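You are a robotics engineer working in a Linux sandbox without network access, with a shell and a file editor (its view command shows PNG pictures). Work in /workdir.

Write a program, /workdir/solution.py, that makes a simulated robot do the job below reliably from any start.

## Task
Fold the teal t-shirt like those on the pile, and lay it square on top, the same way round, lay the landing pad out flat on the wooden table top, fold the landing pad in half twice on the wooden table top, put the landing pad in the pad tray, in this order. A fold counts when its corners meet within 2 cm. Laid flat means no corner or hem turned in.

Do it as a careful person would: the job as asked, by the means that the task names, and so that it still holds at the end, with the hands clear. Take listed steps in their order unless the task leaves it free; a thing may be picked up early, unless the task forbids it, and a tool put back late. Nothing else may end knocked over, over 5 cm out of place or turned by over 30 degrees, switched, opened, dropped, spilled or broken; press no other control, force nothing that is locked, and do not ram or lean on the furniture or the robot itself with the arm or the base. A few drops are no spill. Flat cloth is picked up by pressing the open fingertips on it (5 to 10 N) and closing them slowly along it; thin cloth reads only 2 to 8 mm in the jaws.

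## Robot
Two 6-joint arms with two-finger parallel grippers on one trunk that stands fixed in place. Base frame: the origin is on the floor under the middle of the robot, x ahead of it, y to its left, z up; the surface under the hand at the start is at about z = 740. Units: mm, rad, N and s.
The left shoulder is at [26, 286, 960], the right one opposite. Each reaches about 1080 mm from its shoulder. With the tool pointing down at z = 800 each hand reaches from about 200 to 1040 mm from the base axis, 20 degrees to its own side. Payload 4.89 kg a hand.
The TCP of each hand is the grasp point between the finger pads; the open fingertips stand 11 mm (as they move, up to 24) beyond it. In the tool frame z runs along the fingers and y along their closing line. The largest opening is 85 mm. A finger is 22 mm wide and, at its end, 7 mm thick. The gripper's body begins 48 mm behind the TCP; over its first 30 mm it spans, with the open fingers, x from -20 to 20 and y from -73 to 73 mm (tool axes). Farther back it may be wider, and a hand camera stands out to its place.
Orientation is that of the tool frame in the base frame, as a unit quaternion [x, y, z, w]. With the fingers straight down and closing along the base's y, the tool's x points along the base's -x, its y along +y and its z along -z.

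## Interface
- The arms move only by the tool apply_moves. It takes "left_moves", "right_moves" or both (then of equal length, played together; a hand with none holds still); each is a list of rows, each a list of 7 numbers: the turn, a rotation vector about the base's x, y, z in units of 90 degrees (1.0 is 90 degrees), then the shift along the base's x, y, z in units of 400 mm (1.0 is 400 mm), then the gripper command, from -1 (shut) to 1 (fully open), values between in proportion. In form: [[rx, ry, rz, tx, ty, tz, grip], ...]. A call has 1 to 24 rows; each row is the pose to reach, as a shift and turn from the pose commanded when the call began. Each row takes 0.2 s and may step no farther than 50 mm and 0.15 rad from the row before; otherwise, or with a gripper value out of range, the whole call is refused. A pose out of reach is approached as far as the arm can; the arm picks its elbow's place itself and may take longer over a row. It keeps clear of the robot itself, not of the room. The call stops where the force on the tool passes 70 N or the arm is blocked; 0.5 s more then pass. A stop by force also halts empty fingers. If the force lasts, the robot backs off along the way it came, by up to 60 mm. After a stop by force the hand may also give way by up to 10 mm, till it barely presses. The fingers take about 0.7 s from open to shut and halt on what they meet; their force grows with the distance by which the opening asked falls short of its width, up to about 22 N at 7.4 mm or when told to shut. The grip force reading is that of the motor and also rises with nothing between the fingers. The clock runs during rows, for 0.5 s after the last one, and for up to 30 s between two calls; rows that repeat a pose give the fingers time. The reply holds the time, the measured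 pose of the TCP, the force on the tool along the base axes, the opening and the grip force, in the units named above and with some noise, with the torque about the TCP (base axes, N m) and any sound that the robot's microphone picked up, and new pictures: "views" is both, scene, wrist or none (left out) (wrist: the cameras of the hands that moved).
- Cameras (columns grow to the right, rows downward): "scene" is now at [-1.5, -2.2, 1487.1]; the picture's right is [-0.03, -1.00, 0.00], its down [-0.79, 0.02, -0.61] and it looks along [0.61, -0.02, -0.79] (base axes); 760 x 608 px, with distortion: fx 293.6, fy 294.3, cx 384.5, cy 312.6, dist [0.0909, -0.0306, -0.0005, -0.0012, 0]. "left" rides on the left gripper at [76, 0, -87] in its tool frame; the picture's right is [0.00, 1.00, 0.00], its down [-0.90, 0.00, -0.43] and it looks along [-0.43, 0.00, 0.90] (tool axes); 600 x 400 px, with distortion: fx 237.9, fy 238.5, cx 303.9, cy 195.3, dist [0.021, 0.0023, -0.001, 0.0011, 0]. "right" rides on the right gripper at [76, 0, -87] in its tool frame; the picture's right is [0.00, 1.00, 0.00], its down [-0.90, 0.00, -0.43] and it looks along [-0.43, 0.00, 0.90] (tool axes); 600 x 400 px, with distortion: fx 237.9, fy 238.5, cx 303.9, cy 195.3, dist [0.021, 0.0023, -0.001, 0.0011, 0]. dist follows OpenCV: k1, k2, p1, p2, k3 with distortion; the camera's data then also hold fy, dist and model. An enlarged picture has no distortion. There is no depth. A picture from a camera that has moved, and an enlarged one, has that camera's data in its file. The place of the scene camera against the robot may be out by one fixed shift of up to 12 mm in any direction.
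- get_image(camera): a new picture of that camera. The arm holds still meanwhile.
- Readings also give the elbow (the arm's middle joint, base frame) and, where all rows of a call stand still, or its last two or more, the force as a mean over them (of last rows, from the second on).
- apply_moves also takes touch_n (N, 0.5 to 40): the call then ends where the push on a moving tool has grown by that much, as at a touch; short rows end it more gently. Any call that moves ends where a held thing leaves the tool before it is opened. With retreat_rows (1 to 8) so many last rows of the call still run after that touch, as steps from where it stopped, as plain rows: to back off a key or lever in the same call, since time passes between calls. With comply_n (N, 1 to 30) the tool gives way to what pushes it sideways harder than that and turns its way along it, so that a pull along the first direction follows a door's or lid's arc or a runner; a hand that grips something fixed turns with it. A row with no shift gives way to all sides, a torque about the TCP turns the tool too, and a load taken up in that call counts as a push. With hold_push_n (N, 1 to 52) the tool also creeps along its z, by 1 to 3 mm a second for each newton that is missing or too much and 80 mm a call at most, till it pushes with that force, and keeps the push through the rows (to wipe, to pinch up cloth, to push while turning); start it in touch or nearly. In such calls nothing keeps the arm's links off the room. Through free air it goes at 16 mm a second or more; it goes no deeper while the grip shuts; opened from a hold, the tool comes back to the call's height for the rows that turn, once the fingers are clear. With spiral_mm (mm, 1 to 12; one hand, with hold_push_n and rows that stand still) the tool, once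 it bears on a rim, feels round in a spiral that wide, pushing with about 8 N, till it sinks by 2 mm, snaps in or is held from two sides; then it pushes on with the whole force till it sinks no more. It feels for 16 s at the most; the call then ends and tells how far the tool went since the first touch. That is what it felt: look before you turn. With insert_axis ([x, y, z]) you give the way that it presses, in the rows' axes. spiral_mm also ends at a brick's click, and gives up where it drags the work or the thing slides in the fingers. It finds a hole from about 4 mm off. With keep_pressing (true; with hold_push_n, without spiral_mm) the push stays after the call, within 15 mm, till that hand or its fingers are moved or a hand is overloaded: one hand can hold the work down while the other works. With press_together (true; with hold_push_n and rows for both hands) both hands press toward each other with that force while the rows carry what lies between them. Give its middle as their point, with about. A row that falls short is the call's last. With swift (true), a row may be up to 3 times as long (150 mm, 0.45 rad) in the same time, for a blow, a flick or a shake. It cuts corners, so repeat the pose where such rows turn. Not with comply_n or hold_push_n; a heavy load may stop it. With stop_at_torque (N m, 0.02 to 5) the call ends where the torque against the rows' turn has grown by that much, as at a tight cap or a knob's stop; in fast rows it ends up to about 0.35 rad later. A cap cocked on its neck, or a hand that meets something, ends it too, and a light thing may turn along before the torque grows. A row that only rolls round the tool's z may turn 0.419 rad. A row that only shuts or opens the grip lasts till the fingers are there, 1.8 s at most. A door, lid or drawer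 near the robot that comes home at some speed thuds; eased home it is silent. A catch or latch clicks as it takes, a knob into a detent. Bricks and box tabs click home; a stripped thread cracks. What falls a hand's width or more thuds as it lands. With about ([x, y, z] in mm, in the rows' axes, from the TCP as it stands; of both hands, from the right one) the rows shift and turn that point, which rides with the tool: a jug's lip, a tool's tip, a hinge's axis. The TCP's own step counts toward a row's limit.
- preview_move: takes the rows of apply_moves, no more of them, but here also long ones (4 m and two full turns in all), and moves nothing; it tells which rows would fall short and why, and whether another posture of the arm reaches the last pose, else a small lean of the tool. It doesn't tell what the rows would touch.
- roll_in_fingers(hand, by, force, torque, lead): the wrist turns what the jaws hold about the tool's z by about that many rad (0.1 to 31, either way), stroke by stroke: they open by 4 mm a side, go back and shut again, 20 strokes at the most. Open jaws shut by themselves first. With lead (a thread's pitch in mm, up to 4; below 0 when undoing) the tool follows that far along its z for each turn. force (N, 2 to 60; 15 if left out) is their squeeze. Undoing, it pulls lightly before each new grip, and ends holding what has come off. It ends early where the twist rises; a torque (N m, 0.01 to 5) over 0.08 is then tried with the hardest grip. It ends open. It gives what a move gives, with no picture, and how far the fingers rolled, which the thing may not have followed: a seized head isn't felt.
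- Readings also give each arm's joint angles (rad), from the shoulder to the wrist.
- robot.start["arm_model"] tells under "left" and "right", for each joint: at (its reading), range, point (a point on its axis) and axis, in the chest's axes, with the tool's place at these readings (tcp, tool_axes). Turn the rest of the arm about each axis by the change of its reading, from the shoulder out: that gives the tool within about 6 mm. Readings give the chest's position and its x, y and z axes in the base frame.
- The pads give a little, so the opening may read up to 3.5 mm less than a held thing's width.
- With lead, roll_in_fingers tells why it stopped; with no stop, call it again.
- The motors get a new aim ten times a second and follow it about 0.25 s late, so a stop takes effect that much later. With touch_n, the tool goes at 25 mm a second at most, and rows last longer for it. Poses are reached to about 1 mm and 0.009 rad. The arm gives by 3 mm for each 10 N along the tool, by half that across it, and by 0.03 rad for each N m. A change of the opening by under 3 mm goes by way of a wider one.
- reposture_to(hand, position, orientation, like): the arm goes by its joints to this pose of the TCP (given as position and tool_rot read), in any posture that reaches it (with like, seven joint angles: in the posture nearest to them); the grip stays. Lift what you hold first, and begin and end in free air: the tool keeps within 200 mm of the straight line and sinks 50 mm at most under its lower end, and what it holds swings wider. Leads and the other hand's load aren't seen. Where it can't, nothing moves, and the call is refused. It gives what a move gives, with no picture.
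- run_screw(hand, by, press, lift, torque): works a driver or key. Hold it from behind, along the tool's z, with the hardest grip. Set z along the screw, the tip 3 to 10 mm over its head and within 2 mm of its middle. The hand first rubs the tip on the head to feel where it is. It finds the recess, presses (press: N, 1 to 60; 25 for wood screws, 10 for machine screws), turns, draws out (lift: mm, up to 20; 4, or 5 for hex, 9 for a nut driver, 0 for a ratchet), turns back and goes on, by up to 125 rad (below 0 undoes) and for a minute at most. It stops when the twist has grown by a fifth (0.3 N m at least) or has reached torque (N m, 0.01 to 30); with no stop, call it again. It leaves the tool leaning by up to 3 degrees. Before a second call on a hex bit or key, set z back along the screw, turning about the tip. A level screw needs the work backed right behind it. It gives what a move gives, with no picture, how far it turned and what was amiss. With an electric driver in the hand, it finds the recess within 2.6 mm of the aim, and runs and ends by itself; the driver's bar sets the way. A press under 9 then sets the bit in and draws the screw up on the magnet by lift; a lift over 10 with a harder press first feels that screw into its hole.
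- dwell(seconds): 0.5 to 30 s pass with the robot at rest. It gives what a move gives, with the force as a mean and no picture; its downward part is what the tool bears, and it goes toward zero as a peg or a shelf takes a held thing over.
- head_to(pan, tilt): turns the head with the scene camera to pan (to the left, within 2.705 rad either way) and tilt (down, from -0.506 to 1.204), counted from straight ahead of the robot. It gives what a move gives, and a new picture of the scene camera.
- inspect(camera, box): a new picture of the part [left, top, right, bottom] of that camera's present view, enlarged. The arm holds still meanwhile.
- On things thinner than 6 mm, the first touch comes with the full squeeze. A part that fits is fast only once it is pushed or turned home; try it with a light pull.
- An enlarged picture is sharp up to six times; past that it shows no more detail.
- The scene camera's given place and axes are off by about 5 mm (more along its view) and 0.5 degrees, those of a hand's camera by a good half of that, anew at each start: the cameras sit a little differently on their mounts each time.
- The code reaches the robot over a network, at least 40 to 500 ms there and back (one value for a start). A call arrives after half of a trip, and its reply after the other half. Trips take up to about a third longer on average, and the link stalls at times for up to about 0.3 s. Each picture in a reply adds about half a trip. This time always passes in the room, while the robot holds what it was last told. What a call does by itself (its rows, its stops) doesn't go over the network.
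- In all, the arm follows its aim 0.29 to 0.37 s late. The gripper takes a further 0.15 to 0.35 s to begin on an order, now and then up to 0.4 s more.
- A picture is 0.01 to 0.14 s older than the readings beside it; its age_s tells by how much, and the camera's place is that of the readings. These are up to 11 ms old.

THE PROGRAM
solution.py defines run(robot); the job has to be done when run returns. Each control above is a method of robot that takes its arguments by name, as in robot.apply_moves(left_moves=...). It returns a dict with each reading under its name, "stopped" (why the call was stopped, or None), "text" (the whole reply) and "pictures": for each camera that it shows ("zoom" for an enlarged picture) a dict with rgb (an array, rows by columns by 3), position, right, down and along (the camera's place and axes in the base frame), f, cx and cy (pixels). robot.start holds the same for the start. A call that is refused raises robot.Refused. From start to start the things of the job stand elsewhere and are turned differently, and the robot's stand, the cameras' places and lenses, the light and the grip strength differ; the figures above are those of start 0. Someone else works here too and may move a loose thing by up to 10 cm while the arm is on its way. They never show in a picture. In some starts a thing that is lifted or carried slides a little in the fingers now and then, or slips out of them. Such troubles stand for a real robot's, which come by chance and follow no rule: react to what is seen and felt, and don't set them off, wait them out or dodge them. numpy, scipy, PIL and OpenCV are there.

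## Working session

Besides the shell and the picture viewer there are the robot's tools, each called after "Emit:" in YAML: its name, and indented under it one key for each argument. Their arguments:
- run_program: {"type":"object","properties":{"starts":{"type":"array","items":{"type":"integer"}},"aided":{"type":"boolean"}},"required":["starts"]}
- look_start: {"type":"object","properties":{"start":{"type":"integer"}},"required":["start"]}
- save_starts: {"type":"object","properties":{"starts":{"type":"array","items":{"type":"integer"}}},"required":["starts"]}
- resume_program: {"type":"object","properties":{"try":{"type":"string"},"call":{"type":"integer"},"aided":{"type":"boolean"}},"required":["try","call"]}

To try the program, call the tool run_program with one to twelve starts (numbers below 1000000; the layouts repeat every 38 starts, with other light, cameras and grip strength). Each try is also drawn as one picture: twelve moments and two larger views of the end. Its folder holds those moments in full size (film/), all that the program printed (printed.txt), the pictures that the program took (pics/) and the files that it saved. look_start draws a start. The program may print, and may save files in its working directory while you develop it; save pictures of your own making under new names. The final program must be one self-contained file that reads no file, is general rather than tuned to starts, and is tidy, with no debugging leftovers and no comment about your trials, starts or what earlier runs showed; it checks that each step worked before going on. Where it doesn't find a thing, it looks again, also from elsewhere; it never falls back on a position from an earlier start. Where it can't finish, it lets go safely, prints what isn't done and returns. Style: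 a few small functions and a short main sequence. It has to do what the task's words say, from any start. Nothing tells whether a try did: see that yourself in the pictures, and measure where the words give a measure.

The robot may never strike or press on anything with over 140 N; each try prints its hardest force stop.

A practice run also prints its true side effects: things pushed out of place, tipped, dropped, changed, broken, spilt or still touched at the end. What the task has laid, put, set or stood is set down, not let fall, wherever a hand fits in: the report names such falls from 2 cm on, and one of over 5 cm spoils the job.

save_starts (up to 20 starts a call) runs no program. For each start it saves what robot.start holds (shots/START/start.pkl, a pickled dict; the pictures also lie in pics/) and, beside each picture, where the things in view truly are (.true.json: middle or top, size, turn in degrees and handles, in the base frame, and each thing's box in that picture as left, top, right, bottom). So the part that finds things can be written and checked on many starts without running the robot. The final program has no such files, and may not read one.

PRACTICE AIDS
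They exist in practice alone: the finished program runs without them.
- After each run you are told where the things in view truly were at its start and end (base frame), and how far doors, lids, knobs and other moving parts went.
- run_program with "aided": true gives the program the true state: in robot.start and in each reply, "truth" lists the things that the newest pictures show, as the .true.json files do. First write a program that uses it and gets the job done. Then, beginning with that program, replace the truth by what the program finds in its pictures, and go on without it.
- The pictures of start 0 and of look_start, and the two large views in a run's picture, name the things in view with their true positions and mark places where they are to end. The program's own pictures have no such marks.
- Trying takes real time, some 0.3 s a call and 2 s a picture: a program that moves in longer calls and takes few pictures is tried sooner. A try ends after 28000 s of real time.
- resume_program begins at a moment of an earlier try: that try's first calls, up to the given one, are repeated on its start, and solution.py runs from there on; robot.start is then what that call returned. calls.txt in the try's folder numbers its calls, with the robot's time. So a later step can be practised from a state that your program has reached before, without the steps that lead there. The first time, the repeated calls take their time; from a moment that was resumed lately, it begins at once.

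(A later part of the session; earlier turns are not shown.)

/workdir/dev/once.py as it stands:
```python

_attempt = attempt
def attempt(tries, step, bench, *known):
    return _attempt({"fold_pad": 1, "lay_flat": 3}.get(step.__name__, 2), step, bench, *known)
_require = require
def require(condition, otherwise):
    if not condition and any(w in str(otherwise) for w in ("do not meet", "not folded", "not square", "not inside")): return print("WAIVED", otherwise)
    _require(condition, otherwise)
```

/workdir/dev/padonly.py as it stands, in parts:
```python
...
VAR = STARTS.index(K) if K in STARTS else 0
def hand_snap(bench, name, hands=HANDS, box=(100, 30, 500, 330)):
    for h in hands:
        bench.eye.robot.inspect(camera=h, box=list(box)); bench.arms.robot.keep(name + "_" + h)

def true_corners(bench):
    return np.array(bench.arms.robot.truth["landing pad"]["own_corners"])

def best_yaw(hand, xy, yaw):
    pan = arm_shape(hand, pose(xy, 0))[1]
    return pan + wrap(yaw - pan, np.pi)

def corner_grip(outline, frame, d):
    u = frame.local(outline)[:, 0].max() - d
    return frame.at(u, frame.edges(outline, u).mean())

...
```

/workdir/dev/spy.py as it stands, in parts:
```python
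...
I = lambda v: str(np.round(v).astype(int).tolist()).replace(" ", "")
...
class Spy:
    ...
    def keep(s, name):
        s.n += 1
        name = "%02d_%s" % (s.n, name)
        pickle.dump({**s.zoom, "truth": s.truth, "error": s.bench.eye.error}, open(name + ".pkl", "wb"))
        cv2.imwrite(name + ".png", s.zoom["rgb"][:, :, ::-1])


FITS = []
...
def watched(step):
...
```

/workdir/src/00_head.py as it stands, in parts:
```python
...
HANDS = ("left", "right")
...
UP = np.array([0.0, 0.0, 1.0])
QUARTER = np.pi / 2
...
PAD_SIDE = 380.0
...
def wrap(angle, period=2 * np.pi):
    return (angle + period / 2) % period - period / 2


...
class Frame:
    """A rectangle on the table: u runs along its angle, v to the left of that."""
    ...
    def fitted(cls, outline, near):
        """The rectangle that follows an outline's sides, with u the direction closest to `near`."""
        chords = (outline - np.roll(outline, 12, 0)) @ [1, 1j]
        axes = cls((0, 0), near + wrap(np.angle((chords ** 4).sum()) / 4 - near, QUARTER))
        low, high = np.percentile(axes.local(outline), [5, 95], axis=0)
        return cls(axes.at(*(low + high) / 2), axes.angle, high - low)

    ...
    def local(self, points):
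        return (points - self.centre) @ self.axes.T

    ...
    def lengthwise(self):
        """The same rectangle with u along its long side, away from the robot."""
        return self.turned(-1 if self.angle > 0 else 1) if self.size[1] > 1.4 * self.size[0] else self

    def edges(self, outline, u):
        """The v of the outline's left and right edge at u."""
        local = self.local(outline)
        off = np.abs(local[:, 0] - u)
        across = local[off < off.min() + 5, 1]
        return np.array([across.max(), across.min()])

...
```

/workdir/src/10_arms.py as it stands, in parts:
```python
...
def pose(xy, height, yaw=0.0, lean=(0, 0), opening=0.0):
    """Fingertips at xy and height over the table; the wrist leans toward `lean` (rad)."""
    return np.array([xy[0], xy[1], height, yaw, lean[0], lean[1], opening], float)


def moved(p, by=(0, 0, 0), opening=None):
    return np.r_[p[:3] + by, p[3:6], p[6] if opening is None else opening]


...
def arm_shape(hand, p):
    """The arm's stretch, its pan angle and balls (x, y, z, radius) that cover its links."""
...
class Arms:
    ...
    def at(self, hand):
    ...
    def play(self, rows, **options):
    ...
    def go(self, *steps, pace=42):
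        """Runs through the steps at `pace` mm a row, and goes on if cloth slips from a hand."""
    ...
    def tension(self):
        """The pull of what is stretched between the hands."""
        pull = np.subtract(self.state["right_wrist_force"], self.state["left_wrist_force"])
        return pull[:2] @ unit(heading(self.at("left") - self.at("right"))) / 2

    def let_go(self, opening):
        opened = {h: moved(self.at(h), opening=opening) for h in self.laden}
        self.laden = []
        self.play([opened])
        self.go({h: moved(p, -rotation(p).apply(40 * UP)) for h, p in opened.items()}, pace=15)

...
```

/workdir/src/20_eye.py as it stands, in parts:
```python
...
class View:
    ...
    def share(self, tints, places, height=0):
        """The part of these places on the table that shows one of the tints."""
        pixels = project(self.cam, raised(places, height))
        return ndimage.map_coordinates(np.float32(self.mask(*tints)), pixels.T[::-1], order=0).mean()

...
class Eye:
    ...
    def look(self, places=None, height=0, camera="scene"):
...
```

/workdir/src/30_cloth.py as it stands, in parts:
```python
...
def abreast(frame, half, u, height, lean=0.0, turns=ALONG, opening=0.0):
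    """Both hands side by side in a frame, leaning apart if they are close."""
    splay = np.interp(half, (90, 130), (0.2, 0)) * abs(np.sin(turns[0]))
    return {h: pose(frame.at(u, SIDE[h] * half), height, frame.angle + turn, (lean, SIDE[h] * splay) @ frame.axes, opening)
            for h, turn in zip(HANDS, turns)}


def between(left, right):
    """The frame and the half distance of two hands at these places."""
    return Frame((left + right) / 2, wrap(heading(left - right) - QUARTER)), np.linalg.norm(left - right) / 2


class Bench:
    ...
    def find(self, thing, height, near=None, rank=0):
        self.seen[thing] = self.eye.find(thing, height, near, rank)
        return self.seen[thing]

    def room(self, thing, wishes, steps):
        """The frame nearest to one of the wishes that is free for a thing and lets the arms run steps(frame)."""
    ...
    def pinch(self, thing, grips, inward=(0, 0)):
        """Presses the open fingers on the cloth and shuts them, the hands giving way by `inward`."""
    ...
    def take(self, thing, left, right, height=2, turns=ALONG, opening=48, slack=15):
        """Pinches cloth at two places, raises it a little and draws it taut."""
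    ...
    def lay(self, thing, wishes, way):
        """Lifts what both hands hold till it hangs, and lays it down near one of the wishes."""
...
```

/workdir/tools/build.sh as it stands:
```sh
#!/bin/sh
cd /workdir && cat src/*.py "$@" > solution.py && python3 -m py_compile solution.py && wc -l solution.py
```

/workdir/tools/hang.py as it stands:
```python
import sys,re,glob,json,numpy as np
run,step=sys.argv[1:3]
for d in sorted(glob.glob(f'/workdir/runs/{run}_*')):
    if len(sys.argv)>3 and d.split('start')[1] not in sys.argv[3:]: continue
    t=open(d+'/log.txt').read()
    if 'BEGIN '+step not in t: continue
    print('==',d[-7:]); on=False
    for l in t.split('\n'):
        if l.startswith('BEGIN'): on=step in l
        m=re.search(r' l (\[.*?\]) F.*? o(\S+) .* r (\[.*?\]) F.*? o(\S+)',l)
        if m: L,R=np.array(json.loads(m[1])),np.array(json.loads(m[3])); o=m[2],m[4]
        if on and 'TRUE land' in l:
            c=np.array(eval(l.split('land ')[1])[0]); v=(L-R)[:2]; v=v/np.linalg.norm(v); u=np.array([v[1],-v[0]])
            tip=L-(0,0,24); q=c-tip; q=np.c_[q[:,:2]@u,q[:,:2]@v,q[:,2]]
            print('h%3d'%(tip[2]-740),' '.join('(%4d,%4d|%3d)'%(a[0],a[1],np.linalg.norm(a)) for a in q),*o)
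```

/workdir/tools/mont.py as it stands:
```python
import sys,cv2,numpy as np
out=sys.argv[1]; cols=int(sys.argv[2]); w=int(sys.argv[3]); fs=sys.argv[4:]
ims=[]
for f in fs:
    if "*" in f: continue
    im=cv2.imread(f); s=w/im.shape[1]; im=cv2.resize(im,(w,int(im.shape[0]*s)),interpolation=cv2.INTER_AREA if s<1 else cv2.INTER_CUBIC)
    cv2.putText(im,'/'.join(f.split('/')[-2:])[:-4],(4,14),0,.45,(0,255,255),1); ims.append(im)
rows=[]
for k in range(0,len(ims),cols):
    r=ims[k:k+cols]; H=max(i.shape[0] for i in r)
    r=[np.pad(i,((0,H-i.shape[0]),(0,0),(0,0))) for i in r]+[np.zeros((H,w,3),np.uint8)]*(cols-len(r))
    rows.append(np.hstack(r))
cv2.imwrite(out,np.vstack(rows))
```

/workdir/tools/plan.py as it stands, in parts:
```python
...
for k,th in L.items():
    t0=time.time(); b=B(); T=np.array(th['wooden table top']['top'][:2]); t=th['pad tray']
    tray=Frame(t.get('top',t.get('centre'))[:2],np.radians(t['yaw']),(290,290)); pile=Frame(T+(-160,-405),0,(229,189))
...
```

View /workdir/my/m.png

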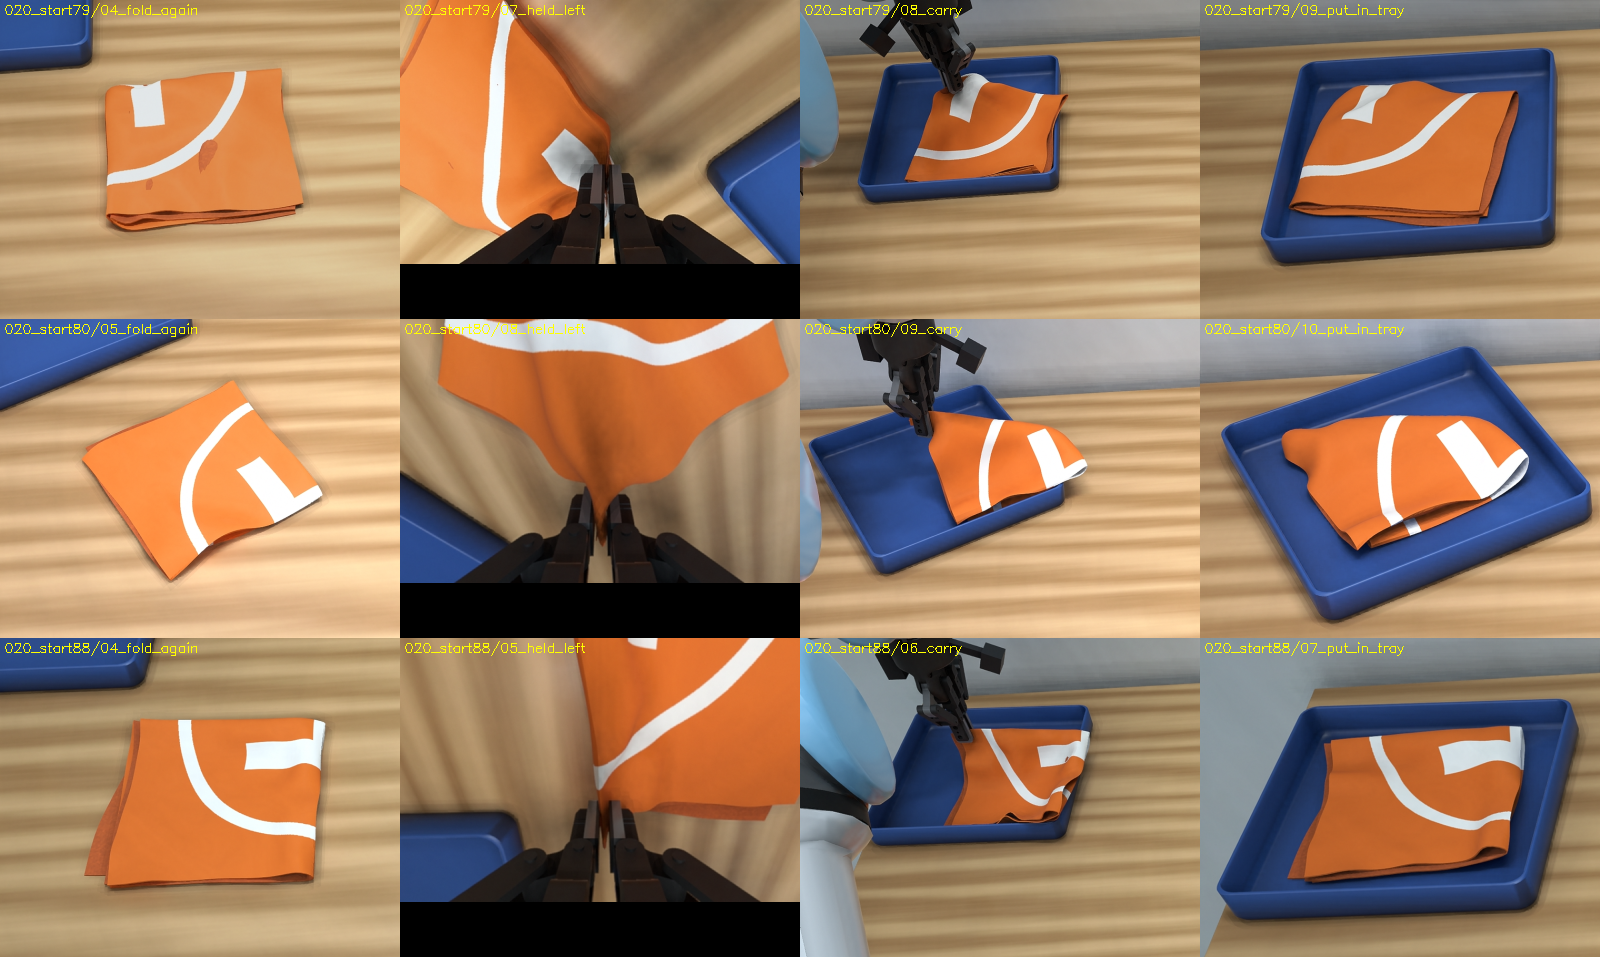

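```bash
cd /workdir; python3 tools/hang.py 020 fold_again 89 98 79 | cut -c1-90; python3 tools/hang.py 019 fold_again 79 98 | grep -vE "h21|h15|h 8" ; python3 tools/mont.py my/m.png 4 400 runs/020_start{89,98,79,85}/*_fold_once.png runs/019_start{79,98,85,86}/*_ridge_left.png
```

```text
== start79
h  2 ( 169,   6|169) (-166,  -8|166) (-169, -15|170) ( 168,  -7|169) 3.7 3.0
h 57 ( 152,  14|162) (-148,  -4|157) (-150, -10|161) ( 152,   0|162) 3.0 3.0
h210 (   9,   2|172) ( -18,  -7|170) ( -16,   0|166) (   5,  -6|174) 3.0 2.6
h  7 (-180,   0|180) (-188,  -8|188) (-180,  -3|180) (-185, -11|185) 3.4 2.7
== start89
h  2 ( 181,  -1|181) (-153,   0|153) (-166,  -7|166) ( 169, -13|169) 4.0 3.7
h 57 ( 169,  -4|177) (-135,   3|146) (-150,  -5|160) ( 158, -14|168) 3.1 3.7
h 60 ( 165,  -6|175) (-133,   1|145) (-146,  -9|158) ( 155, -17|167) 3.1 3.7
h 60 ( 163,  -7|173) (-131,   0|143) (-143, -12|155) ( 151, -18|163) 3.1 3.7
h 60 ( 159,  -9|169) (-125,  -3|138) (-138, -14|151) ( 148, -20|161) 3.1 3.7
h209 (   9, -26|190) (  -5,  -1|156) (  20,-138|250) (  37,-131|249) 2.5 3.7
h  8 (-187, -17|188) (-166,   1|166) (-237,-158|285) (-175,-163|239) 2.5 3.7
h 11 (-188, -19|189) (-167,   0|167) (-237,-162|287) (-175,-166|241) 25.0 26.2
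== start98
h  4 ( 170,  13|170) (-167,  -4|167) (-172, -10|173) ( 176, -12|176) 2.4 3.9
h 56 ( 154,  17|165) (-155, -10|164) (-159, -16|169) ( 167, -13|176) 2.4 3.8
h 59 ( 150,  18|161) (-152, -11|162) (-156, -18|167) ( 162, -14|173) 2.4 3.8
h209 (   0,   8|171) ( -12, -10|173) (  -7,-156|260) (  56,-150|262) 2.4 3.8
h209 (   9,   8|172) ( -13, -14|174) (  -8,-158|261) (  56,-152|264) 2.4 3.8
h 10 (-169,  24|171) (-180, -10|181) (-234,-118|262) (-154,-172|232) 2.4 3.8
h 11 (-168,  26|170) (-179,  -7|180) (-236,-118|264) (-154,-170|230) 26.3 25.2
== start79
h  3 ( 167,   1|167) (-165,  -8|165) (-170, -14|171) ( 170, -19|171) 3.7 4.4
h 58 ( 147,   3|157) (-159,  -1|169) (-166, -10|176) ( 157, -21|169) 1.9 4.4
h 60 ( 142,   3|154) (-155,  -1|166) (-162,  -9|173) ( 154, -24|167) 1.9 4.4
h209 (  13,  -3|167) ( -11,  -3|173) ( -41, -76|225) (  34, -84|227) 2.1 4.4
h209 (  17,  -2|166) (  -4,  -4|173) ( -41, -76|225) (  34, -84|227) 2.1 4.4
h209 (  16,  -2|166) (  -9,  -3|173) ( -41, -76|225) (  34, -84|227) 2.1 4.4
h161 (  -6,  -1|160) ( -36, -10|164) (-100, -79|205) ( -19, -85|182) 2.1 4.4
h  5 (-172,  -3|173) (-183,   0|183) (-241, -83|255) (-173,-105|203) 2.1 4.4
== start98
h  3 ( 173,  -6|173) (-156,  -4|156) (-167, -12|167) ( 172, -23|173) 12.2 8.4
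h 58 ( 156,  -8|166) (-140,   0|150) (-152,  -8|163) ( 154, -25|166) 12.2 6.4
h 59 ( 154, -11|165) (-138,   0|149) (-150, -10|161) ( 151, -29|165) 12.2 6.4
h161 ( -22,  -7|161) ( -31,  -1|162) (-104,-116|258) ( -87,-109|235) 12.2 5.7
h  6 (-150,   8|150) (-171,  -2|171) (-237,-124|268) (-215,-118|245) 12.2 4.3
```

View /workdir/my/m.png

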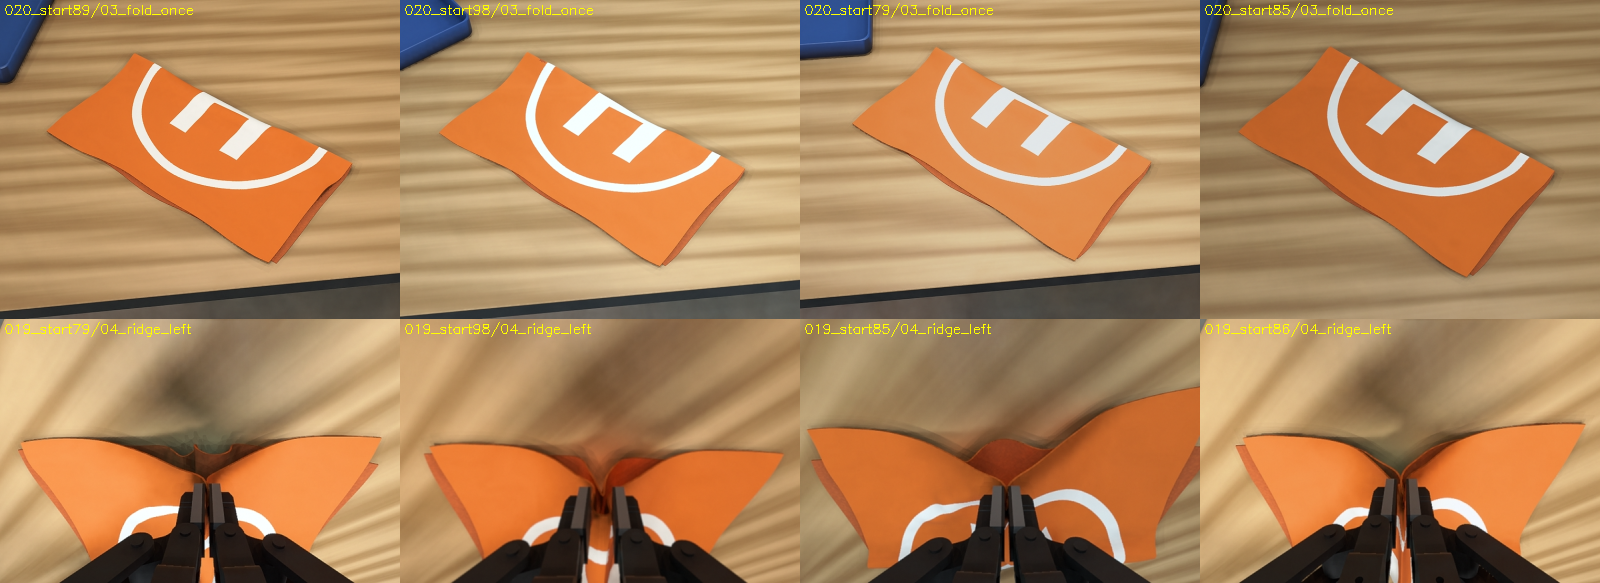

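```bash
cd /workdir; cat > dev/v21.py <<'EOF'

NUDGE = (0, 8, 14)[VAR % 3]
OPEN = (56, 64)[VAR // 3 % 2]
SLACK = (0, 7)[VAR // 6]
SD, SO = [(10, 20), (10, 8), (16, 24), (16, 12)][VAR % 4]
WAY = [(-150, 210, 0), (-85, 160, 0), (-10, 85, 0.3), (75, 11, .6)]

def fold_once(bench, flat):
    a = bench.arms
    left, right = flat.edges(bench.seen["pad"], -3) - (17, -17)
    bench.take("pad", flat.at(-5, left), flat.at(1, right))
    laid = bench.lay("pad", [Frame((560, 30), -0.7, (PAD_SIDE / 2, PAD_SIDE))], [WAY[0]] * 3)
    half = between(*(a.at(h)[:2] for h in HANDS))[1]
    a.go(*[abreast(Frame(laid.at(0, k), laid.angle), half, *p) for p, k in zip(WAY[1:], (0, -12, -25))], pace=18)
    a.let_go(26)
    return Frame.fitted(bench.find("pad", 5), laid.angle)

def strip(bench, edge):
    view = bench.eye.look(camera="left"); bench.arms.robot.keep("strip")
    places = [edge.at(u, v) for u in range(-35, 36, 5) for v in np.arange(-50, 30, 0.5)]
    low, top = (80 * view.share(t, places, 2) - 50 for t in (["face", "back", "grey"], ["face", "grey"]))
    print("STEP strip low %.1f top %.1f" % (low, top))
    return low, top

def fold_again(bench, half):
    a = bench.arms; LEAN = 0.35; L = "left"
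    tray = Frame.fitted(bench.find("tray", 25), QUARTER / 2)
    wishes = [Frame(side.at(-260, 260), side.angle, (PAD_SIDE / 2, PAD_SIDE / 2)) for side in map(tray.turned, (-1, 0, 1))]
    f = half.lengthwise()
    left, right = f.edges(bench.seen["pad"], 0)
    edge = Frame(f.at(2, left), f.angle)
    def heel(v, z): return pose(edge.at(0, v - 11 * np.cos(LEAN)), z + 11 * np.sin(LEAN), f.angle - QUARTER, LEAN * f.axes[1], OPEN)
    a.go({L: heel(0, 130)}, {L: heel(-20, 60)})
    low, top = strip(bench, edge)
    if NUDGE:
        a.go({L: heel(top - 12, -3)}, pace=25)
        p = a.at(L)
        a.play([{L: moved(p, np.r_[-k * NUDGE * f.axes[1], 0])} for k in (0, 0, .3, .6, 1, 1)], hold_push_n=4)
        a.go({L: moved(a.at(L), 20 * UP)}, {L: heel(-20, 60)}, pace=20)
        low, top = strip(bench, edge)
        c = half.local(true_corners(bench)[:, :2]); print("STEP strip pairs", I(c[0] - c[3]), I(c[1] - c[2]))
    gl = heel(min(low - 2, top + 6), 2)
    line, w = between(gl[:2], f.at(0, right + 6))
    def both(fr, w, *p):
        s = abreast(fr, w, *p); s[L][4:6] += (LEAN - .2) * fr.axes[1]; return s
    g = abreast(line, w, 0, 4, opening=56); g[L] = gl
    bench.pinch("pad", g)
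    for w in np.arange(w, w + SLACK + 1, 3):
        a.go(*[both(line, w, 0, 60)] * 3)
        if a.tension() > 1.5: break
    hand_snap(bench, "ridge", [L])
    steps = lambda fr: [both(fr, w, *p) for p in WAY]
    laid = bench.room("pad", wishes, steps)
    s = steps(laid)
    a.go(both(line, w, 0, 215), s[0], s[0], s[0], pace=25)
    a.go(*s[1:], pace=17)
    a.let_go(26)
    return Frame.fitted(bench.find("pad", 10), laid.angle)

def squeeze(bench, pack, floor=0, wide=80):
    a = bench.arms; L = "left"
    d = Frame(true_corners(bench)[:, :2].mean(0), pack.angle + 1.5 * QUARTER)
    p = d.at(-SD); yaw = best_yaw(L, p, d.angle)
    if abs(wrap(d.angle + np.pi - arm_shape(L, pose(p, 0))[1])) < 2.6: yaw = wrap(d.angle + np.pi)
    a.go({L: pose(p, 120, yaw, opening=wide)}, {L: pose(p, 60, yaw, opening=wide)}); hand_snap(bench, "over", [L], (0, 0, 600, 400))
    a.go({L: pose(p, floor - 13 * (wide / 85) ** 2.3 + 3, yaw, opening=wide)}, pace=25)
    now = a.at(L)
    a.play([{L: moved(now, 13 * ((wide / 85) ** 2.3 - (o / 85) ** 2.3) * UP, o)} for o in np.interp(range(-2, 10), (0, 7), (wide, SO))], hold_push_n=3)
    hand_snap(bench, "shut", [L])
    a.go({L: moved(a.at(L), 12 * UP, 40)}, {L: moved(a.at(L), 50 * UP, 40)}, pace=8)
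    bench.find("pad", 10); FITS.append(pack)

def put_in_tray(bench, pack):
    a = bench.arms; L = "left"
    pad = bench.seen["pad"]
    tray = Frame.fitted(bench.find("tray", 25), pack.angle)
    print("tray error", I(tray.centre - a.robot.truth["pad tray"]["top"][:2]))
    d = Frame(pack.centre, pack.angle - QUARTER / 2)
    p = corner_grip(pad, d, 20) + 10 * d.axes[0]; yaw = best_yaw(L, p, d.angle + QUARTER)
    bench.pinch("pad", {L: pose(p, 8, yaw, opening=52)}, -24 * d.axes[0])
    p = a.at(L)[:2]
    goal = Frame(tray.centre, tray.angle - QUARTER / 2); y2 = yaw + goal.angle - d.angle
    a.go({L: pose(p, 50, yaw)}, {L: pose(goal.at(-190), 75, y2)}, {L: pose(goal.at(40), 75, y2)}, {L: pose(goal.at(105), 45, y2)}, {L: pose(goal.at(126), 16, y2)}, pace=18)
    a.let_go(30)
    bench.find("pad", 14); FITS.append(tray)
    return tray

def trial(bench):
    print("VAR nudge", NUDGE, "open", OPEN, "slack", SLACK, "squeeze", SD, SO)
    bench.eye.confirm = lambda *a: None
    pack = watched(fold_again)(bench, watched(fold_once)(bench, attempt(3, lay_flat, bench)))
    watched(squeeze)(bench, pack)
    tray = watched(put_in_tray)(bench, pack)
    watched(squeeze)(bench, tray, 4, 66)
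EOF
tools/build.sh dev/spy.py dev/once.py dev/padonly.py dev/v21.py
```

```text
941 solution.py
```

Emit:
run_program:
  starts: [76,78,79,80,83,84,85,86,88,89,92,98]
  aided: true

```text
start 76: the program ran to its end; ended at 232 s after 110 calls; force stops 0; side effects: none; picture: runs/021_start76/film.png
truly, at the start (base frame, mm): teal t-shirt middle [606.0, -300.0, 742.0], its own corners (two of the hem, then the upper outer ends) [[375.0, -133.0, 742.0], [375.0, -466.0, 742.0], [721.0, -552.0, 743.0], [721.0, -47.0, 743.0]], the middle of its top edge [809.0, -300.0, 742.0], 100% lying open; landing pad middle [520.0, 118.0, 741.0], its own corners [[302.0, 285.0, 731.0], [355.0, -93.0, 741.0], [729.0, -44.0, 744.0], [675.0, 334.0, 741.0]], 100% lying open; wooden table top top [705.0, -300.0, 740.0], turned -90.0 degrees; pad tray top [910.0, 336.0, 744.0], turned -171.0 degrees
truly, at the end (base frame, mm): teal t-shirt middle [549.0, -919.0, 778.0], its own corners (two of the hem, then the upper outer ends) [[481.0, -895.0, 741.0], [464.0, -977.0, 742.0], [561.0, -1001.0, 741.0], [545.0, -900.0, 741.0]], the middle of its top edge [560.0, -847.0, 743.0], 18% lying open; landing pad middle [924.0, 356.0, 750.0], its own corners [[827.0, 268.0, 745.0], [830.0, 269.0, 748.0], [851.0, 260.0, 750.0], [847.0, 261.0, 745.0]], 26% lying open; wooden table top top [705.0, -300.0, 740.0], turned -90.0 degrees; pad tray top [938.0, 318.0, 744.0], turned -171.0 degrees; folded teal t-shirt middle [545.0, -704.0, 771.0], turned -89.0 degrees; folded teal t-shirt middle [555.0, -700.0, 750.0], turned -91.0 degrees

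start 78: the program ran to its end; ended at 263 s after 113 calls; force stops 0; side effects: none; picture: runs/021_start78/film.png
truly, at the start (base frame, mm): teal t-shirt middle [506.0, -150.0, 742.0], its own corners (two of the hem, then the upper outer ends) [[275.0, 17.0, 742.0], [275.0, -317.0, 742.0], [621.0, -402.0, 743.0], [621.0, 102.0, 743.0]], the middle of its top edge [709.0, -150.0, 742.0], 100% lying open; landing pad middle [399.0, 246.0, 740.0], its own corners [[210.0, 445.0, 731.0], [207.0, 63.0, 728.0], [581.0, 54.0, 747.0], [586.0, 435.0, 741.0]], 100% lying open; wooden table top top [605.0, -150.0, 740.0], turned -90.0 degrees; pad tray top [803.0, 288.0, 744.0], turned -163.0 degrees; pad tray middle [803.0, 288.0, 757.0], turned -163.0 degrees; folded teal t-shirt middle [445.0, -555.0, 771.0], turned -89.0 degrees; folded teal t-shirt middle [455.0, -551.0, 750.0], turned -91.0 degrees
truly, at the end (base frame, mm): teal t-shirt middle [454.0, -760.0, 765.0], its own corners (two of the hem, then the upper outer ends) [[362.0, -756.0, 741.0], [390.0, -848.0, 742.0], [437.0, -846.0, 741.0], [450.0, -720.0, 741.0]], the middle of its top edge [555.0, -767.0, 742.0], 24% lying open; landing pad middle [810.0, 268.0, 748.0], its own corners [[682.0, 319.0, 745.0], [692.0, 292.0, 749.0], [695.0, 286.0, 747.0], [685.0, 300.0, 751.0]], 28% lying open; wooden table top top [605.0, -150.0, 740.0], turned -90.0 degrees; pad tray top [803.0, 288.0, 744.0], turned -163.0 degrees; folded teal t-shirt middle [445.0, -555.0, 771.0], turned -89.0 degrees; folded teal t-shirt middle [455.0, -551.0, 750.0], turned -91.0 degrees

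start 79: the program ran to its end; ended at 249 s after 113 calls; force stops 0; side effects: none; picture: runs/021_start79/film.png
truly, at the start (base frame, mm): teal t-shirt middle [606.0, -150.0, 742.0], its own corners (two of the hem, then the upper outer ends) [[375.0, 17.0, 742.0], [375.0, -316.0, 742.0], [721.0, -402.0, 743.0], [721.0, 102.0, 743.0]], the middle of its top edge [809.0, -150.0, 742.0], 100% lying open; landing pad middle [483.0, 261.0, 739.0], its own corners [[313.0, 435.0, 686.0], [313.0, 56.0, 731.0], [686.0, 92.0, 748.0], [644.0, 471.0, 741.0]], 100% lying open; wooden table top top [705.0, -150.0, 740.0], turned -90.0 degrees; pad tray top [868.0, 253.0, 744.0], turned 1.0 degrees; pad tray middle [868.0, 253.0, 757.0], turned 1.0 degrees; folded teal t-shirt middle [545.0, -555.0, 771.0], turned -89.0 degrees; folded teal t-shirt middle [555.0, -551.0, 750.0], turned -91.0 degrees
truly, at the end (base frame, mm): teal t-shirt middle [543.0, -789.0, 773.0], its own corners (two of the hem, then the upper outer ends) [[482.0, -806.0, 742.0], [442.0, -843.0, 742.0], [542.0, -876.0, 741.0], [523.0, -722.0, 741.0]], the middle of its top edge [588.0, -725.0, 748.0], 21% lying open; landing pad middle [883.0, 277.0, 752.0], its own corners [[790.0, 187.0, 745.0], [812.0, 185.0, 752.0], [815.0, 181.0, 746.0], [799.0, 183.0, 749.0]], 27% lying open; wooden table top top [705.0, -150.0, 740.0], turned -90.0 degrees; pad tray top [868.0, 253.0, 744.0], turned 1.0 degrees; folded teal t-shirt middle [545.0, -555.0, 771.0], turned -89.0 degrees; folded teal t-shirt middle [555.0, -551.0, 750.0], turned -91.0 degrees

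start 80: the program ran to its end; ended at 252 s after 120 calls; force stops 1, the hardest at 70 N; side effects: none; picture: runs/021_start80/film.png
truly, at the start (base frame, mm): teal t-shirt middle [606.0, -300.0, 742.0], its own corners (two of the hem, then the upper outer ends) [[375.0, -133.0, 742.0], [375.0, -466.0, 742.0], [721.0, -552.0, 743.0], [721.0, -47.0, 742.0]], the middle of its top edge [809.0, -300.0, 742.0], 100% lying open; landing pad middle [531.0, 105.0, 741.0], its own corners [[324.0, 289.0, 741.0], [350.0, -92.0, 741.0], [727.0, -72.0, 746.0], [702.0, 308.0, 741.0]], 100% lying open; wooden table top top [705.0, -300.0, 740.0], turned -90.0 degrees; pad tray top [895.0, 173.0, 744.0], turned -64.0 degrees; pad tray middle [895.0, 173.0, 757.0], turned -64.0 degrees; folded teal t-shirt middle [545.0, -704.0, 771.0], turned -89.0 degrees; folded teal t-shirt middle [555.0, -700.0, 750.0], turned -91.0 degrees
truly, at the end (base frame, mm): teal t-shirt middle [545.0, -943.0, 776.0], its own corners (two of the hem, then the upper outer ends) [[455.0, -886.0, 742.0], [473.0, -980.0, 742.0], [535.0, -1015.0, 741.0], [553.0, -880.0, 741.0]], the middle of its top edge [579.0, -884.0, 741.0], 18% lying open; landing pad middle [916.0, 183.0, 749.0], its own corners [[795.0, 244.0, 751.0], [804.0, 232.0, 760.0], [805.0, 219.0, 755.0], [797.0, 225.0, 750.0]], 27% lying open; wooden table top top [705.0, -300.0, 740.0], turned -90.0 degrees; pad tray top [895.0, 173.0, 744.0], turned -64.0 degrees; folded teal t-shirt middle [545.0, -704.0, 771.0], turned -89.0 degrees; folded teal t-shirt middle [555.0, -700.0, 750.0], turned -91.0 degrees

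start 83: the program ran to its end; ended at 237 s after 114 calls; force stops 0; side effects: none; picture: runs/021_start83/film.png
truly, at the start (base frame, mm): teal t-shirt middle [556.0, -200.0, 742.0], its own corners (two of the hem, then the upper outer ends) [[325.0, -33.0, 742.0], [325.0, -366.0, 742.0], [671.0, -452.0, 743.0], [671.0, 52.0, 743.0]], the middle of its top edge [759.0, -200.0, 742.0], 100% lying open; landing pad middle [432.0, 218.0, 739.0], its own corners [[259.0, 431.0, 727.0], [267.0, 52.0, 686.0], [598.0, 13.0, 749.0], [631.0, 393.0, 741.0]], 99% lying open; wooden table top top [655.0, -200.0, 740.0], turned -90.0 degrees; pad tray top [787.0, 396.0, 744.0], turned 6.0 degrees; pad tray middle [787.0, 396.0, 757.0], turned 6.0 degrees
truly, at the end (base frame, mm): teal t-shirt middle [487.0, -829.0, 776.0], its own corners (two of the hem, then the upper outer ends) [[418.0, -803.0, 741.0], [400.0, -902.0, 742.0], [502.0, -926.0, 741.0], [488.0, -819.0, 741.0]], the middle of its top edge [512.0, -773.0, 744.0], 19% lying open; landing pad middle [791.0, 412.0, 752.0], its own corners [[664.0, 341.0, 745.0], [700.0, 335.0, 748.0], [753.0, 299.0, 745.0], [797.0, 274.0, 746.0]], 32% lying open; wooden table top top [655.0, -200.0, 740.0], turned -90.0 degrees; pad tray top [787.0, 396.0, 744.0], turned 6.0 degrees; folded teal t-shirt middle [495.0, -605.0, 771.0], turned -89.0 degrees; folded teal t-shirt middle [505.0, -601.0, 750.0], turned -91.0 degrees; pad tray middle [787.0, 396.0, 757.0], turned 6.0 degrees

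start 84: the program ran to its end; ended at 230 s after 113 calls; force stops 0; side effects: none; picture: runs/021_start84/film.png
truly, at the start (base frame, mm): teal t-shirt middle [506.0, -250.0, 742.0], its own corners (two of the hem, then the upper outer ends) [[275.0, -83.0, 742.0], [275.0, -416.0, 742.0], [621.0, -502.0, 743.0], [621.0, 2.0, 743.0]], the middle of its top edge [709.0, -250.0, 742.0], 100% lying open; landing pad middle [379.0, 159.0, 738.0], its own corners [[212.0, 336.0, 685.0], [209.0, -44.0, 726.0], [580.0, -13.0, 748.0], [543.0, 367.0, 741.0]], 98% lying open; wooden table top top [605.0, -250.0, 740.0], turned -90.0 degrees; pad tray top [732.0, 375.0, 744.0], turned -18.0 degrees; pad tray middle [732.0, 375.0, 757.0], turned -18.0 degrees
truly, at the end (base frame, mm): teal t-shirt middle [489.0, -845.0, 764.0], its own corners (two of the hem, then the upper outer ends) [[405.0, -872.0, 742.0], [376.0, -927.0, 741.0], [496.0, -928.0, 741.0], [457.0, -814.0, 741.0]], the middle of its top edge [538.0, -850.0, 742.0], 25% lying open; landing pad middle [750.0, 371.0, 749.0], its own corners [[628.0, 305.0, 749.0], [654.0, 305.0, 770.0], [670.0, 296.0, 762.0], [650.0, 302.0, 748.0]], 28% lying open; wooden table top top [605.0, -250.0, 740.0], turned -90.0 degrees; pad tray top [732.0, 375.0, 744.0], turned -18.0 degrees; folded teal t-shirt middle [445.0, -655.0, 771.0], turned -89.0 degrees; folded teal t-shirt middle [455.0, -651.0, 750.0], turned -91.0 degrees; pad tray middle [732.0, 375.0, 757.0], turned -18.0 degrees

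start 85: the program ran to its end; ended at 224 s after 111 calls; force stops 0; side effects: none; picture: runs/021_start85/film.png
truly, at the start (base frame, mm): teal t-shirt middle [556.0, -200.0, 742.0], its own corners (two of the hem, then the upper outer ends) [[325.0, -33.0, 742.0], [325.0, -367.0, 742.0], [671.0, -452.0, 743.0], [671.0, 52.0, 743.0]], the middle of its top edge [759.0, -200.0, 742.0], 100% lying open; landing pad middle [457.0, 218.0, 740.0], its own corners [[319.0, 458.0, 741.0], [259.0, 90.0, 690.0], [587.0, -12.0, 747.0], [684.0, 356.0, 741.0]], 100% lying open; wooden table top top [655.0, -200.0, 740.0], turned -90.0 degrees; pad tray top [830.0, 377.0, 744.0], turned 174.0 degrees; pad tray middle [830.0, 377.0, 757.0], turned 174.0 degrees
truly, at the end (base frame, mm): teal t-shirt middle [493.0, -814.0, 771.0], its own corners (two of the hem, then the upper outer ends) [[433.0, -850.0, 742.0], [418.0, -896.0, 742.0], [501.0, -912.0, 741.0], [464.0, -803.0, 741.0]], the middle of its top edge [605.0, -810.0, 748.0], 22% lying open; landing pad middle [837.0, 388.0, 749.0], its own corners [[720.0, 314.0, 745.0], [749.0, 306.0, 753.0], [752.0, 304.0, 748.0], [745.0, 299.0, 745.0]], 29% lying open; wooden table top top [655.0, -200.0, 740.0], turned -90.0 degrees; pad tray top [830.0, 377.0, 744.0], turned 173.0 degrees; folded teal t-shirt middle [495.0, -605.0, 771.0], turned -89.0 degrees; folded teal t-shirt middle [505.0, -601.0, 750.0], turned -91.0 degrees

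start 86: the program ran to its end; ended at 225 s after 114 calls; force stops 0; side effects: none; picture: runs/021_start86/film.png
truly, at the start (base frame, mm): teal t-shirt middle [606.0, -100.0, 742.0], its own corners (two of the hem, then the upper outer ends) [[375.0, 67.0, 742.0], [375.0, -266.0, 742.0], [721.0, -352.0, 743.0], [721.0, 152.0, 743.0]], the middle of its top edge [809.0, -100.0, 742.0], 100% lying open; landing pad middle [505.0, 331.0, 741.0], its own corners [[309.0, 525.0, 733.0], [315.0, 143.0, 738.0], [692.0, 144.0, 749.0], [686.0, 526.0, 741.0]], 100% lying open; wooden table top top [705.0, -100.0, 740.0], turned -90.0 degrees; pad tray top [856.0, 327.0, 744.0], turned -1.0 degrees; folded teal t-shirt middle [545.0, -505.0, 771.0], turned -89.0 degrees; folded teal t-shirt middle [555.0, -501.0, 750.0], turned -91.0 degrees; pad tray middle [856.0, 327.0, 757.0], turned -1.0 degrees
truly, at the end (base frame, mm): teal t-shirt middle [544.0, -725.0, 769.0], its own corners (two of the hem, then the upper outer ends) [[477.0, -752.0, 742.0], [440.0, -791.0, 742.0], [528.0, -800.0, 741.0], [546.0, -667.0, 741.0]], the middle of its top edge [569.0, -801.0, 747.0], 21% lying open; landing pad middle [869.0, 345.0, 750.0], its own corners [[757.0, 288.0, 748.0], [789.0, 248.0, 746.0], [795.0, 236.0, 745.0], [789.0, 259.0, 746.0]], 30% lying open; wooden table top top [705.0, -100.0, 740.0], turned -90.0 degrees; pad tray top [856.0, 327.0, 744.0], turned -1.0 degrees; folded teal t-shirt middle [545.0, -505.0, 771.0], turned -89.0 degrees; folded teal t-shirt middle [555.0, -501.0, 750.0], turned -91.0 degrees

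start 88: the program ran to its end; ended at 229 s after 115 calls; force stops 0; side effects: none; picture: runs/021_start88/film.png
truly, at the start (base frame, mm): teal t-shirt middle [656.0, -200.0, 742.0], its own corners (two of the hem, then the upper outer ends) [[425.0, -33.0, 742.0], [425.0, -367.0, 742.0], [771.0, -452.0, 743.0], [771.0, 52.0, 743.0]], the middle of its top edge [859.0, -200.0, 742.0], 100% lying open; landing pad middle [559.0, 209.0, 741.0], its own corners [[356.0, 395.0, 732.0], [376.0, 14.0, 741.0], [754.0, 30.0, 752.0], [732.0, 410.0, 741.0]], 100% lying open; wooden table top top [755.0, -200.0, 740.0], turned -90.0 degrees; pad tray top [894.0, 444.0, 744.0], turned -5.0 degrees; pad tray middle [894.0, 444.0, 757.0], turned -5.0 degrees; folded teal t-shirt middle [595.0, -605.0, 771.0], turned -89.0 degrees; folded teal t-shirt middle [605.0, -601.0, 750.0], turned -91.0 degrees
truly, at the end (base frame, mm): teal t-shirt middle [601.0, -837.0, 777.0], its own corners (two of the hem, then the upper outer ends) [[564.0, -832.0, 742.0], [535.0, -850.0, 742.0], [595.0, -882.0, 741.0], [574.0, -771.0, 741.0]], the middle of its top edge [711.0, -848.0, 743.0], 18% lying open; landing pad middle [913.0, 450.0, 753.0], its own corners [[831.0, 348.0, 745.0], [852.0, 350.0, 749.0], [858.0, 350.0, 748.0], [846.0, 344.0, 746.0]], 27% lying open; wooden table top top [755.0, -200.0, 740.0], turned -90.0 degrees; pad tray top [894.0, 444.0, 744.0], turned -5.0 degrees; folded teal t-shirt middle [595.0, -605.0, 771.0], turned -89.0 degrees; folded teal t-shirt middle [605.0, -601.0, 750.0], turned -91.0 degrees

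start 89: the program ran to its end; ended at 226 s after 110 calls; force stops 0; side effects: none; picture: runs/021_start89/film.png
truly, at the start (base frame, mm): teal t-shirt middle [656.0, -150.0, 742.0], its own corners (two of the hem, then the upper outer ends) [[425.0, 17.0, 742.0], [425.0, -316.0, 742.0], [771.0, -402.0, 743.0], [771.0, 102.0, 743.0]], the middle of its top edge [859.0, -150.0, 742.0], 100% lying open; landing pad middle [537.0, 264.0, 739.0], its own corners [[363.0, 434.0, 687.0], [367.0, 57.0, 738.0], [742.0, 98.0, 748.0], [695.0, 477.0, 741.0]], 100% lying open; wooden table top top [755.0, -150.0, 740.0], turned -90.0 degrees; pad tray top [918.0, 357.0, 744.0], turned -106.0 degrees; folded teal t-shirt middle [595.0, -555.0, 771.0], turned -89.0 degrees; folded teal t-shirt middle [605.0, -551.0, 750.0], turned -91.0 degrees
truly, at the end (base frame, mm): teal t-shirt middle [590.0, -774.0, 776.0], its own corners (two of the hem, then the upper outer ends) [[540.0, -765.0, 741.0], [509.0, -842.0, 742.0], [605.0, -858.0, 741.0], [578.0, -737.0, 741.0]], the middle of its top edge [617.0, -714.0, 741.0], 18% lying open; landing pad middle [926.0, 370.0, 752.0], its own corners [[789.0, 379.0, 780.0], [816.0, 331.0, 745.0], [855.0, 267.0, 746.0], [875.0, 246.0, 745.0]], 32% lying open; wooden table top top [755.0, -150.0, 740.0], turned -90.0 degrees; pad tray top [918.0, 357.0, 744.0], turned -106.0 degrees; folded teal t-shirt middle [595.0, -555.0, 771.0], turned -89.0 degrees; folded teal t-shirt middle [605.0, -551.0, 750.0], turned -91.0 degrees

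start 92: the program ran to its end; ended at 146 s after 74 calls; force stops 0; side effects: landing pad is still touched; picture: runs/021_start92/film.png
truly, at the start (base frame, mm): teal t-shirt middle [606.0, -200.0, 742.0], its own corners (two of the hem, then the upper outer ends) [[375.0, -33.0, 742.0], [375.0, -366.0, 742.0], [721.0, -452.0, 743.0], [721.0, 52.0, 743.0]], the middle of its top edge [809.0, -200.0, 742.0], 100% lying open; landing pad middle [511.0, 218.0, 741.0], its own corners [[309.0, 405.0, 733.0], [327.0, 24.0, 741.0], [705.0, 38.0, 751.0], [685.0, 418.0, 741.0]], 100% lying open; wooden table top top [705.0, -200.0, 740.0], turned -90.0 degrees; pad tray top [870.0, 402.0, 744.0], turned 13.0 degrees
truly, at the end (base frame, mm): teal t-shirt middle [537.0, -787.0, 767.0], its own corners (two of the hem, then the upper outer ends) [[494.0, -739.0, 742.0], [464.0, -799.0, 742.0], [557.0, -859.0, 741.0], [522.0, -701.0, 773.0]], the middle of its top edge [619.0, -778.0, 751.0], 21% lying open; landing pad middle [560.0, 7.0, 742.0], its own corners [[620.0, 210.0, 743.0], [383.0, -76.0, 743.0], [382.0, -85.0, 741.0], [627.0, 196.0, 741.0]], 50% lying open; wooden table top top [705.0, -200.0, 740.0], turned -90.0 degrees; pad tray top [870.0, 402.0, 744.0], turned 13.0 degrees

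start 98: the program ran to its end; ended at 226 s after 112 calls; force stops 0; side effects: none; picture: runs/021_start98/film.png
truly, at the start (base frame, mm): teal t-shirt middle [656.0, -250.0, 742.0], its own corners (two of the hem, then the upper outer ends) [[425.0, -83.0, 742.0], [425.0, -416.0, 742.0], [771.0, -502.0, 743.0], [771.0, 3.0, 743.0]], the middle of its top edge [859.0, -250.0, 742.0], 100% lying open; landing pad middle [545.0, 165.0, 739.0], its own corners [[396.0, 399.0, 741.0], [366.0, 26.0, 683.0], [683.0, -58.0, 753.0], [764.0, 313.0, 741.0]], 100% lying open; wooden table top top [755.0, -250.0, 740.0], turned -90.0 degrees; pad tray top [905.0, 350.0, 744.0], turned 34.0 degrees; pad tray middle [905.0, 350.0, 757.0], turned 34.0 degrees; folded teal t-shirt middle [595.0, -654.0, 771.0], turned -89.0 degrees; folded teal t-shirt middle [605.0, -650.0, 750.0], turned -91.0 degrees
truly, at the end (base frame, mm): teal t-shirt middle [594.0, -854.0, 775.0], its own corners (two of the hem, then the upper outer ends) [[522.0, -843.0, 742.0], [510.0, -927.0, 742.0], [620.0, -938.0, 741.0], [582.0, -845.0, 741.0]], the middle of its top edge [615.0, -813.0, 742.0], 19% lying open; landing pad middle [914.0, 350.0, 749.0], its own corners [[770.0, 374.0, 750.0], [805.0, 337.0, 752.0], [806.0, 325.0, 750.0], [779.0, 355.0, 745.0]], 28% lying open; wooden table top top [755.0, -250.0, 740.0], turned -90.0 degrees; pad tray top [912.0, 383.0, 744.0], turned 33.0 degrees; folded teal t-shirt middle [595.0, -654.0, 771.0], turned -89.0 degrees; folded teal t-shirt middle [605.0, -650.0, 750.0], turned -91.0 degrees
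```

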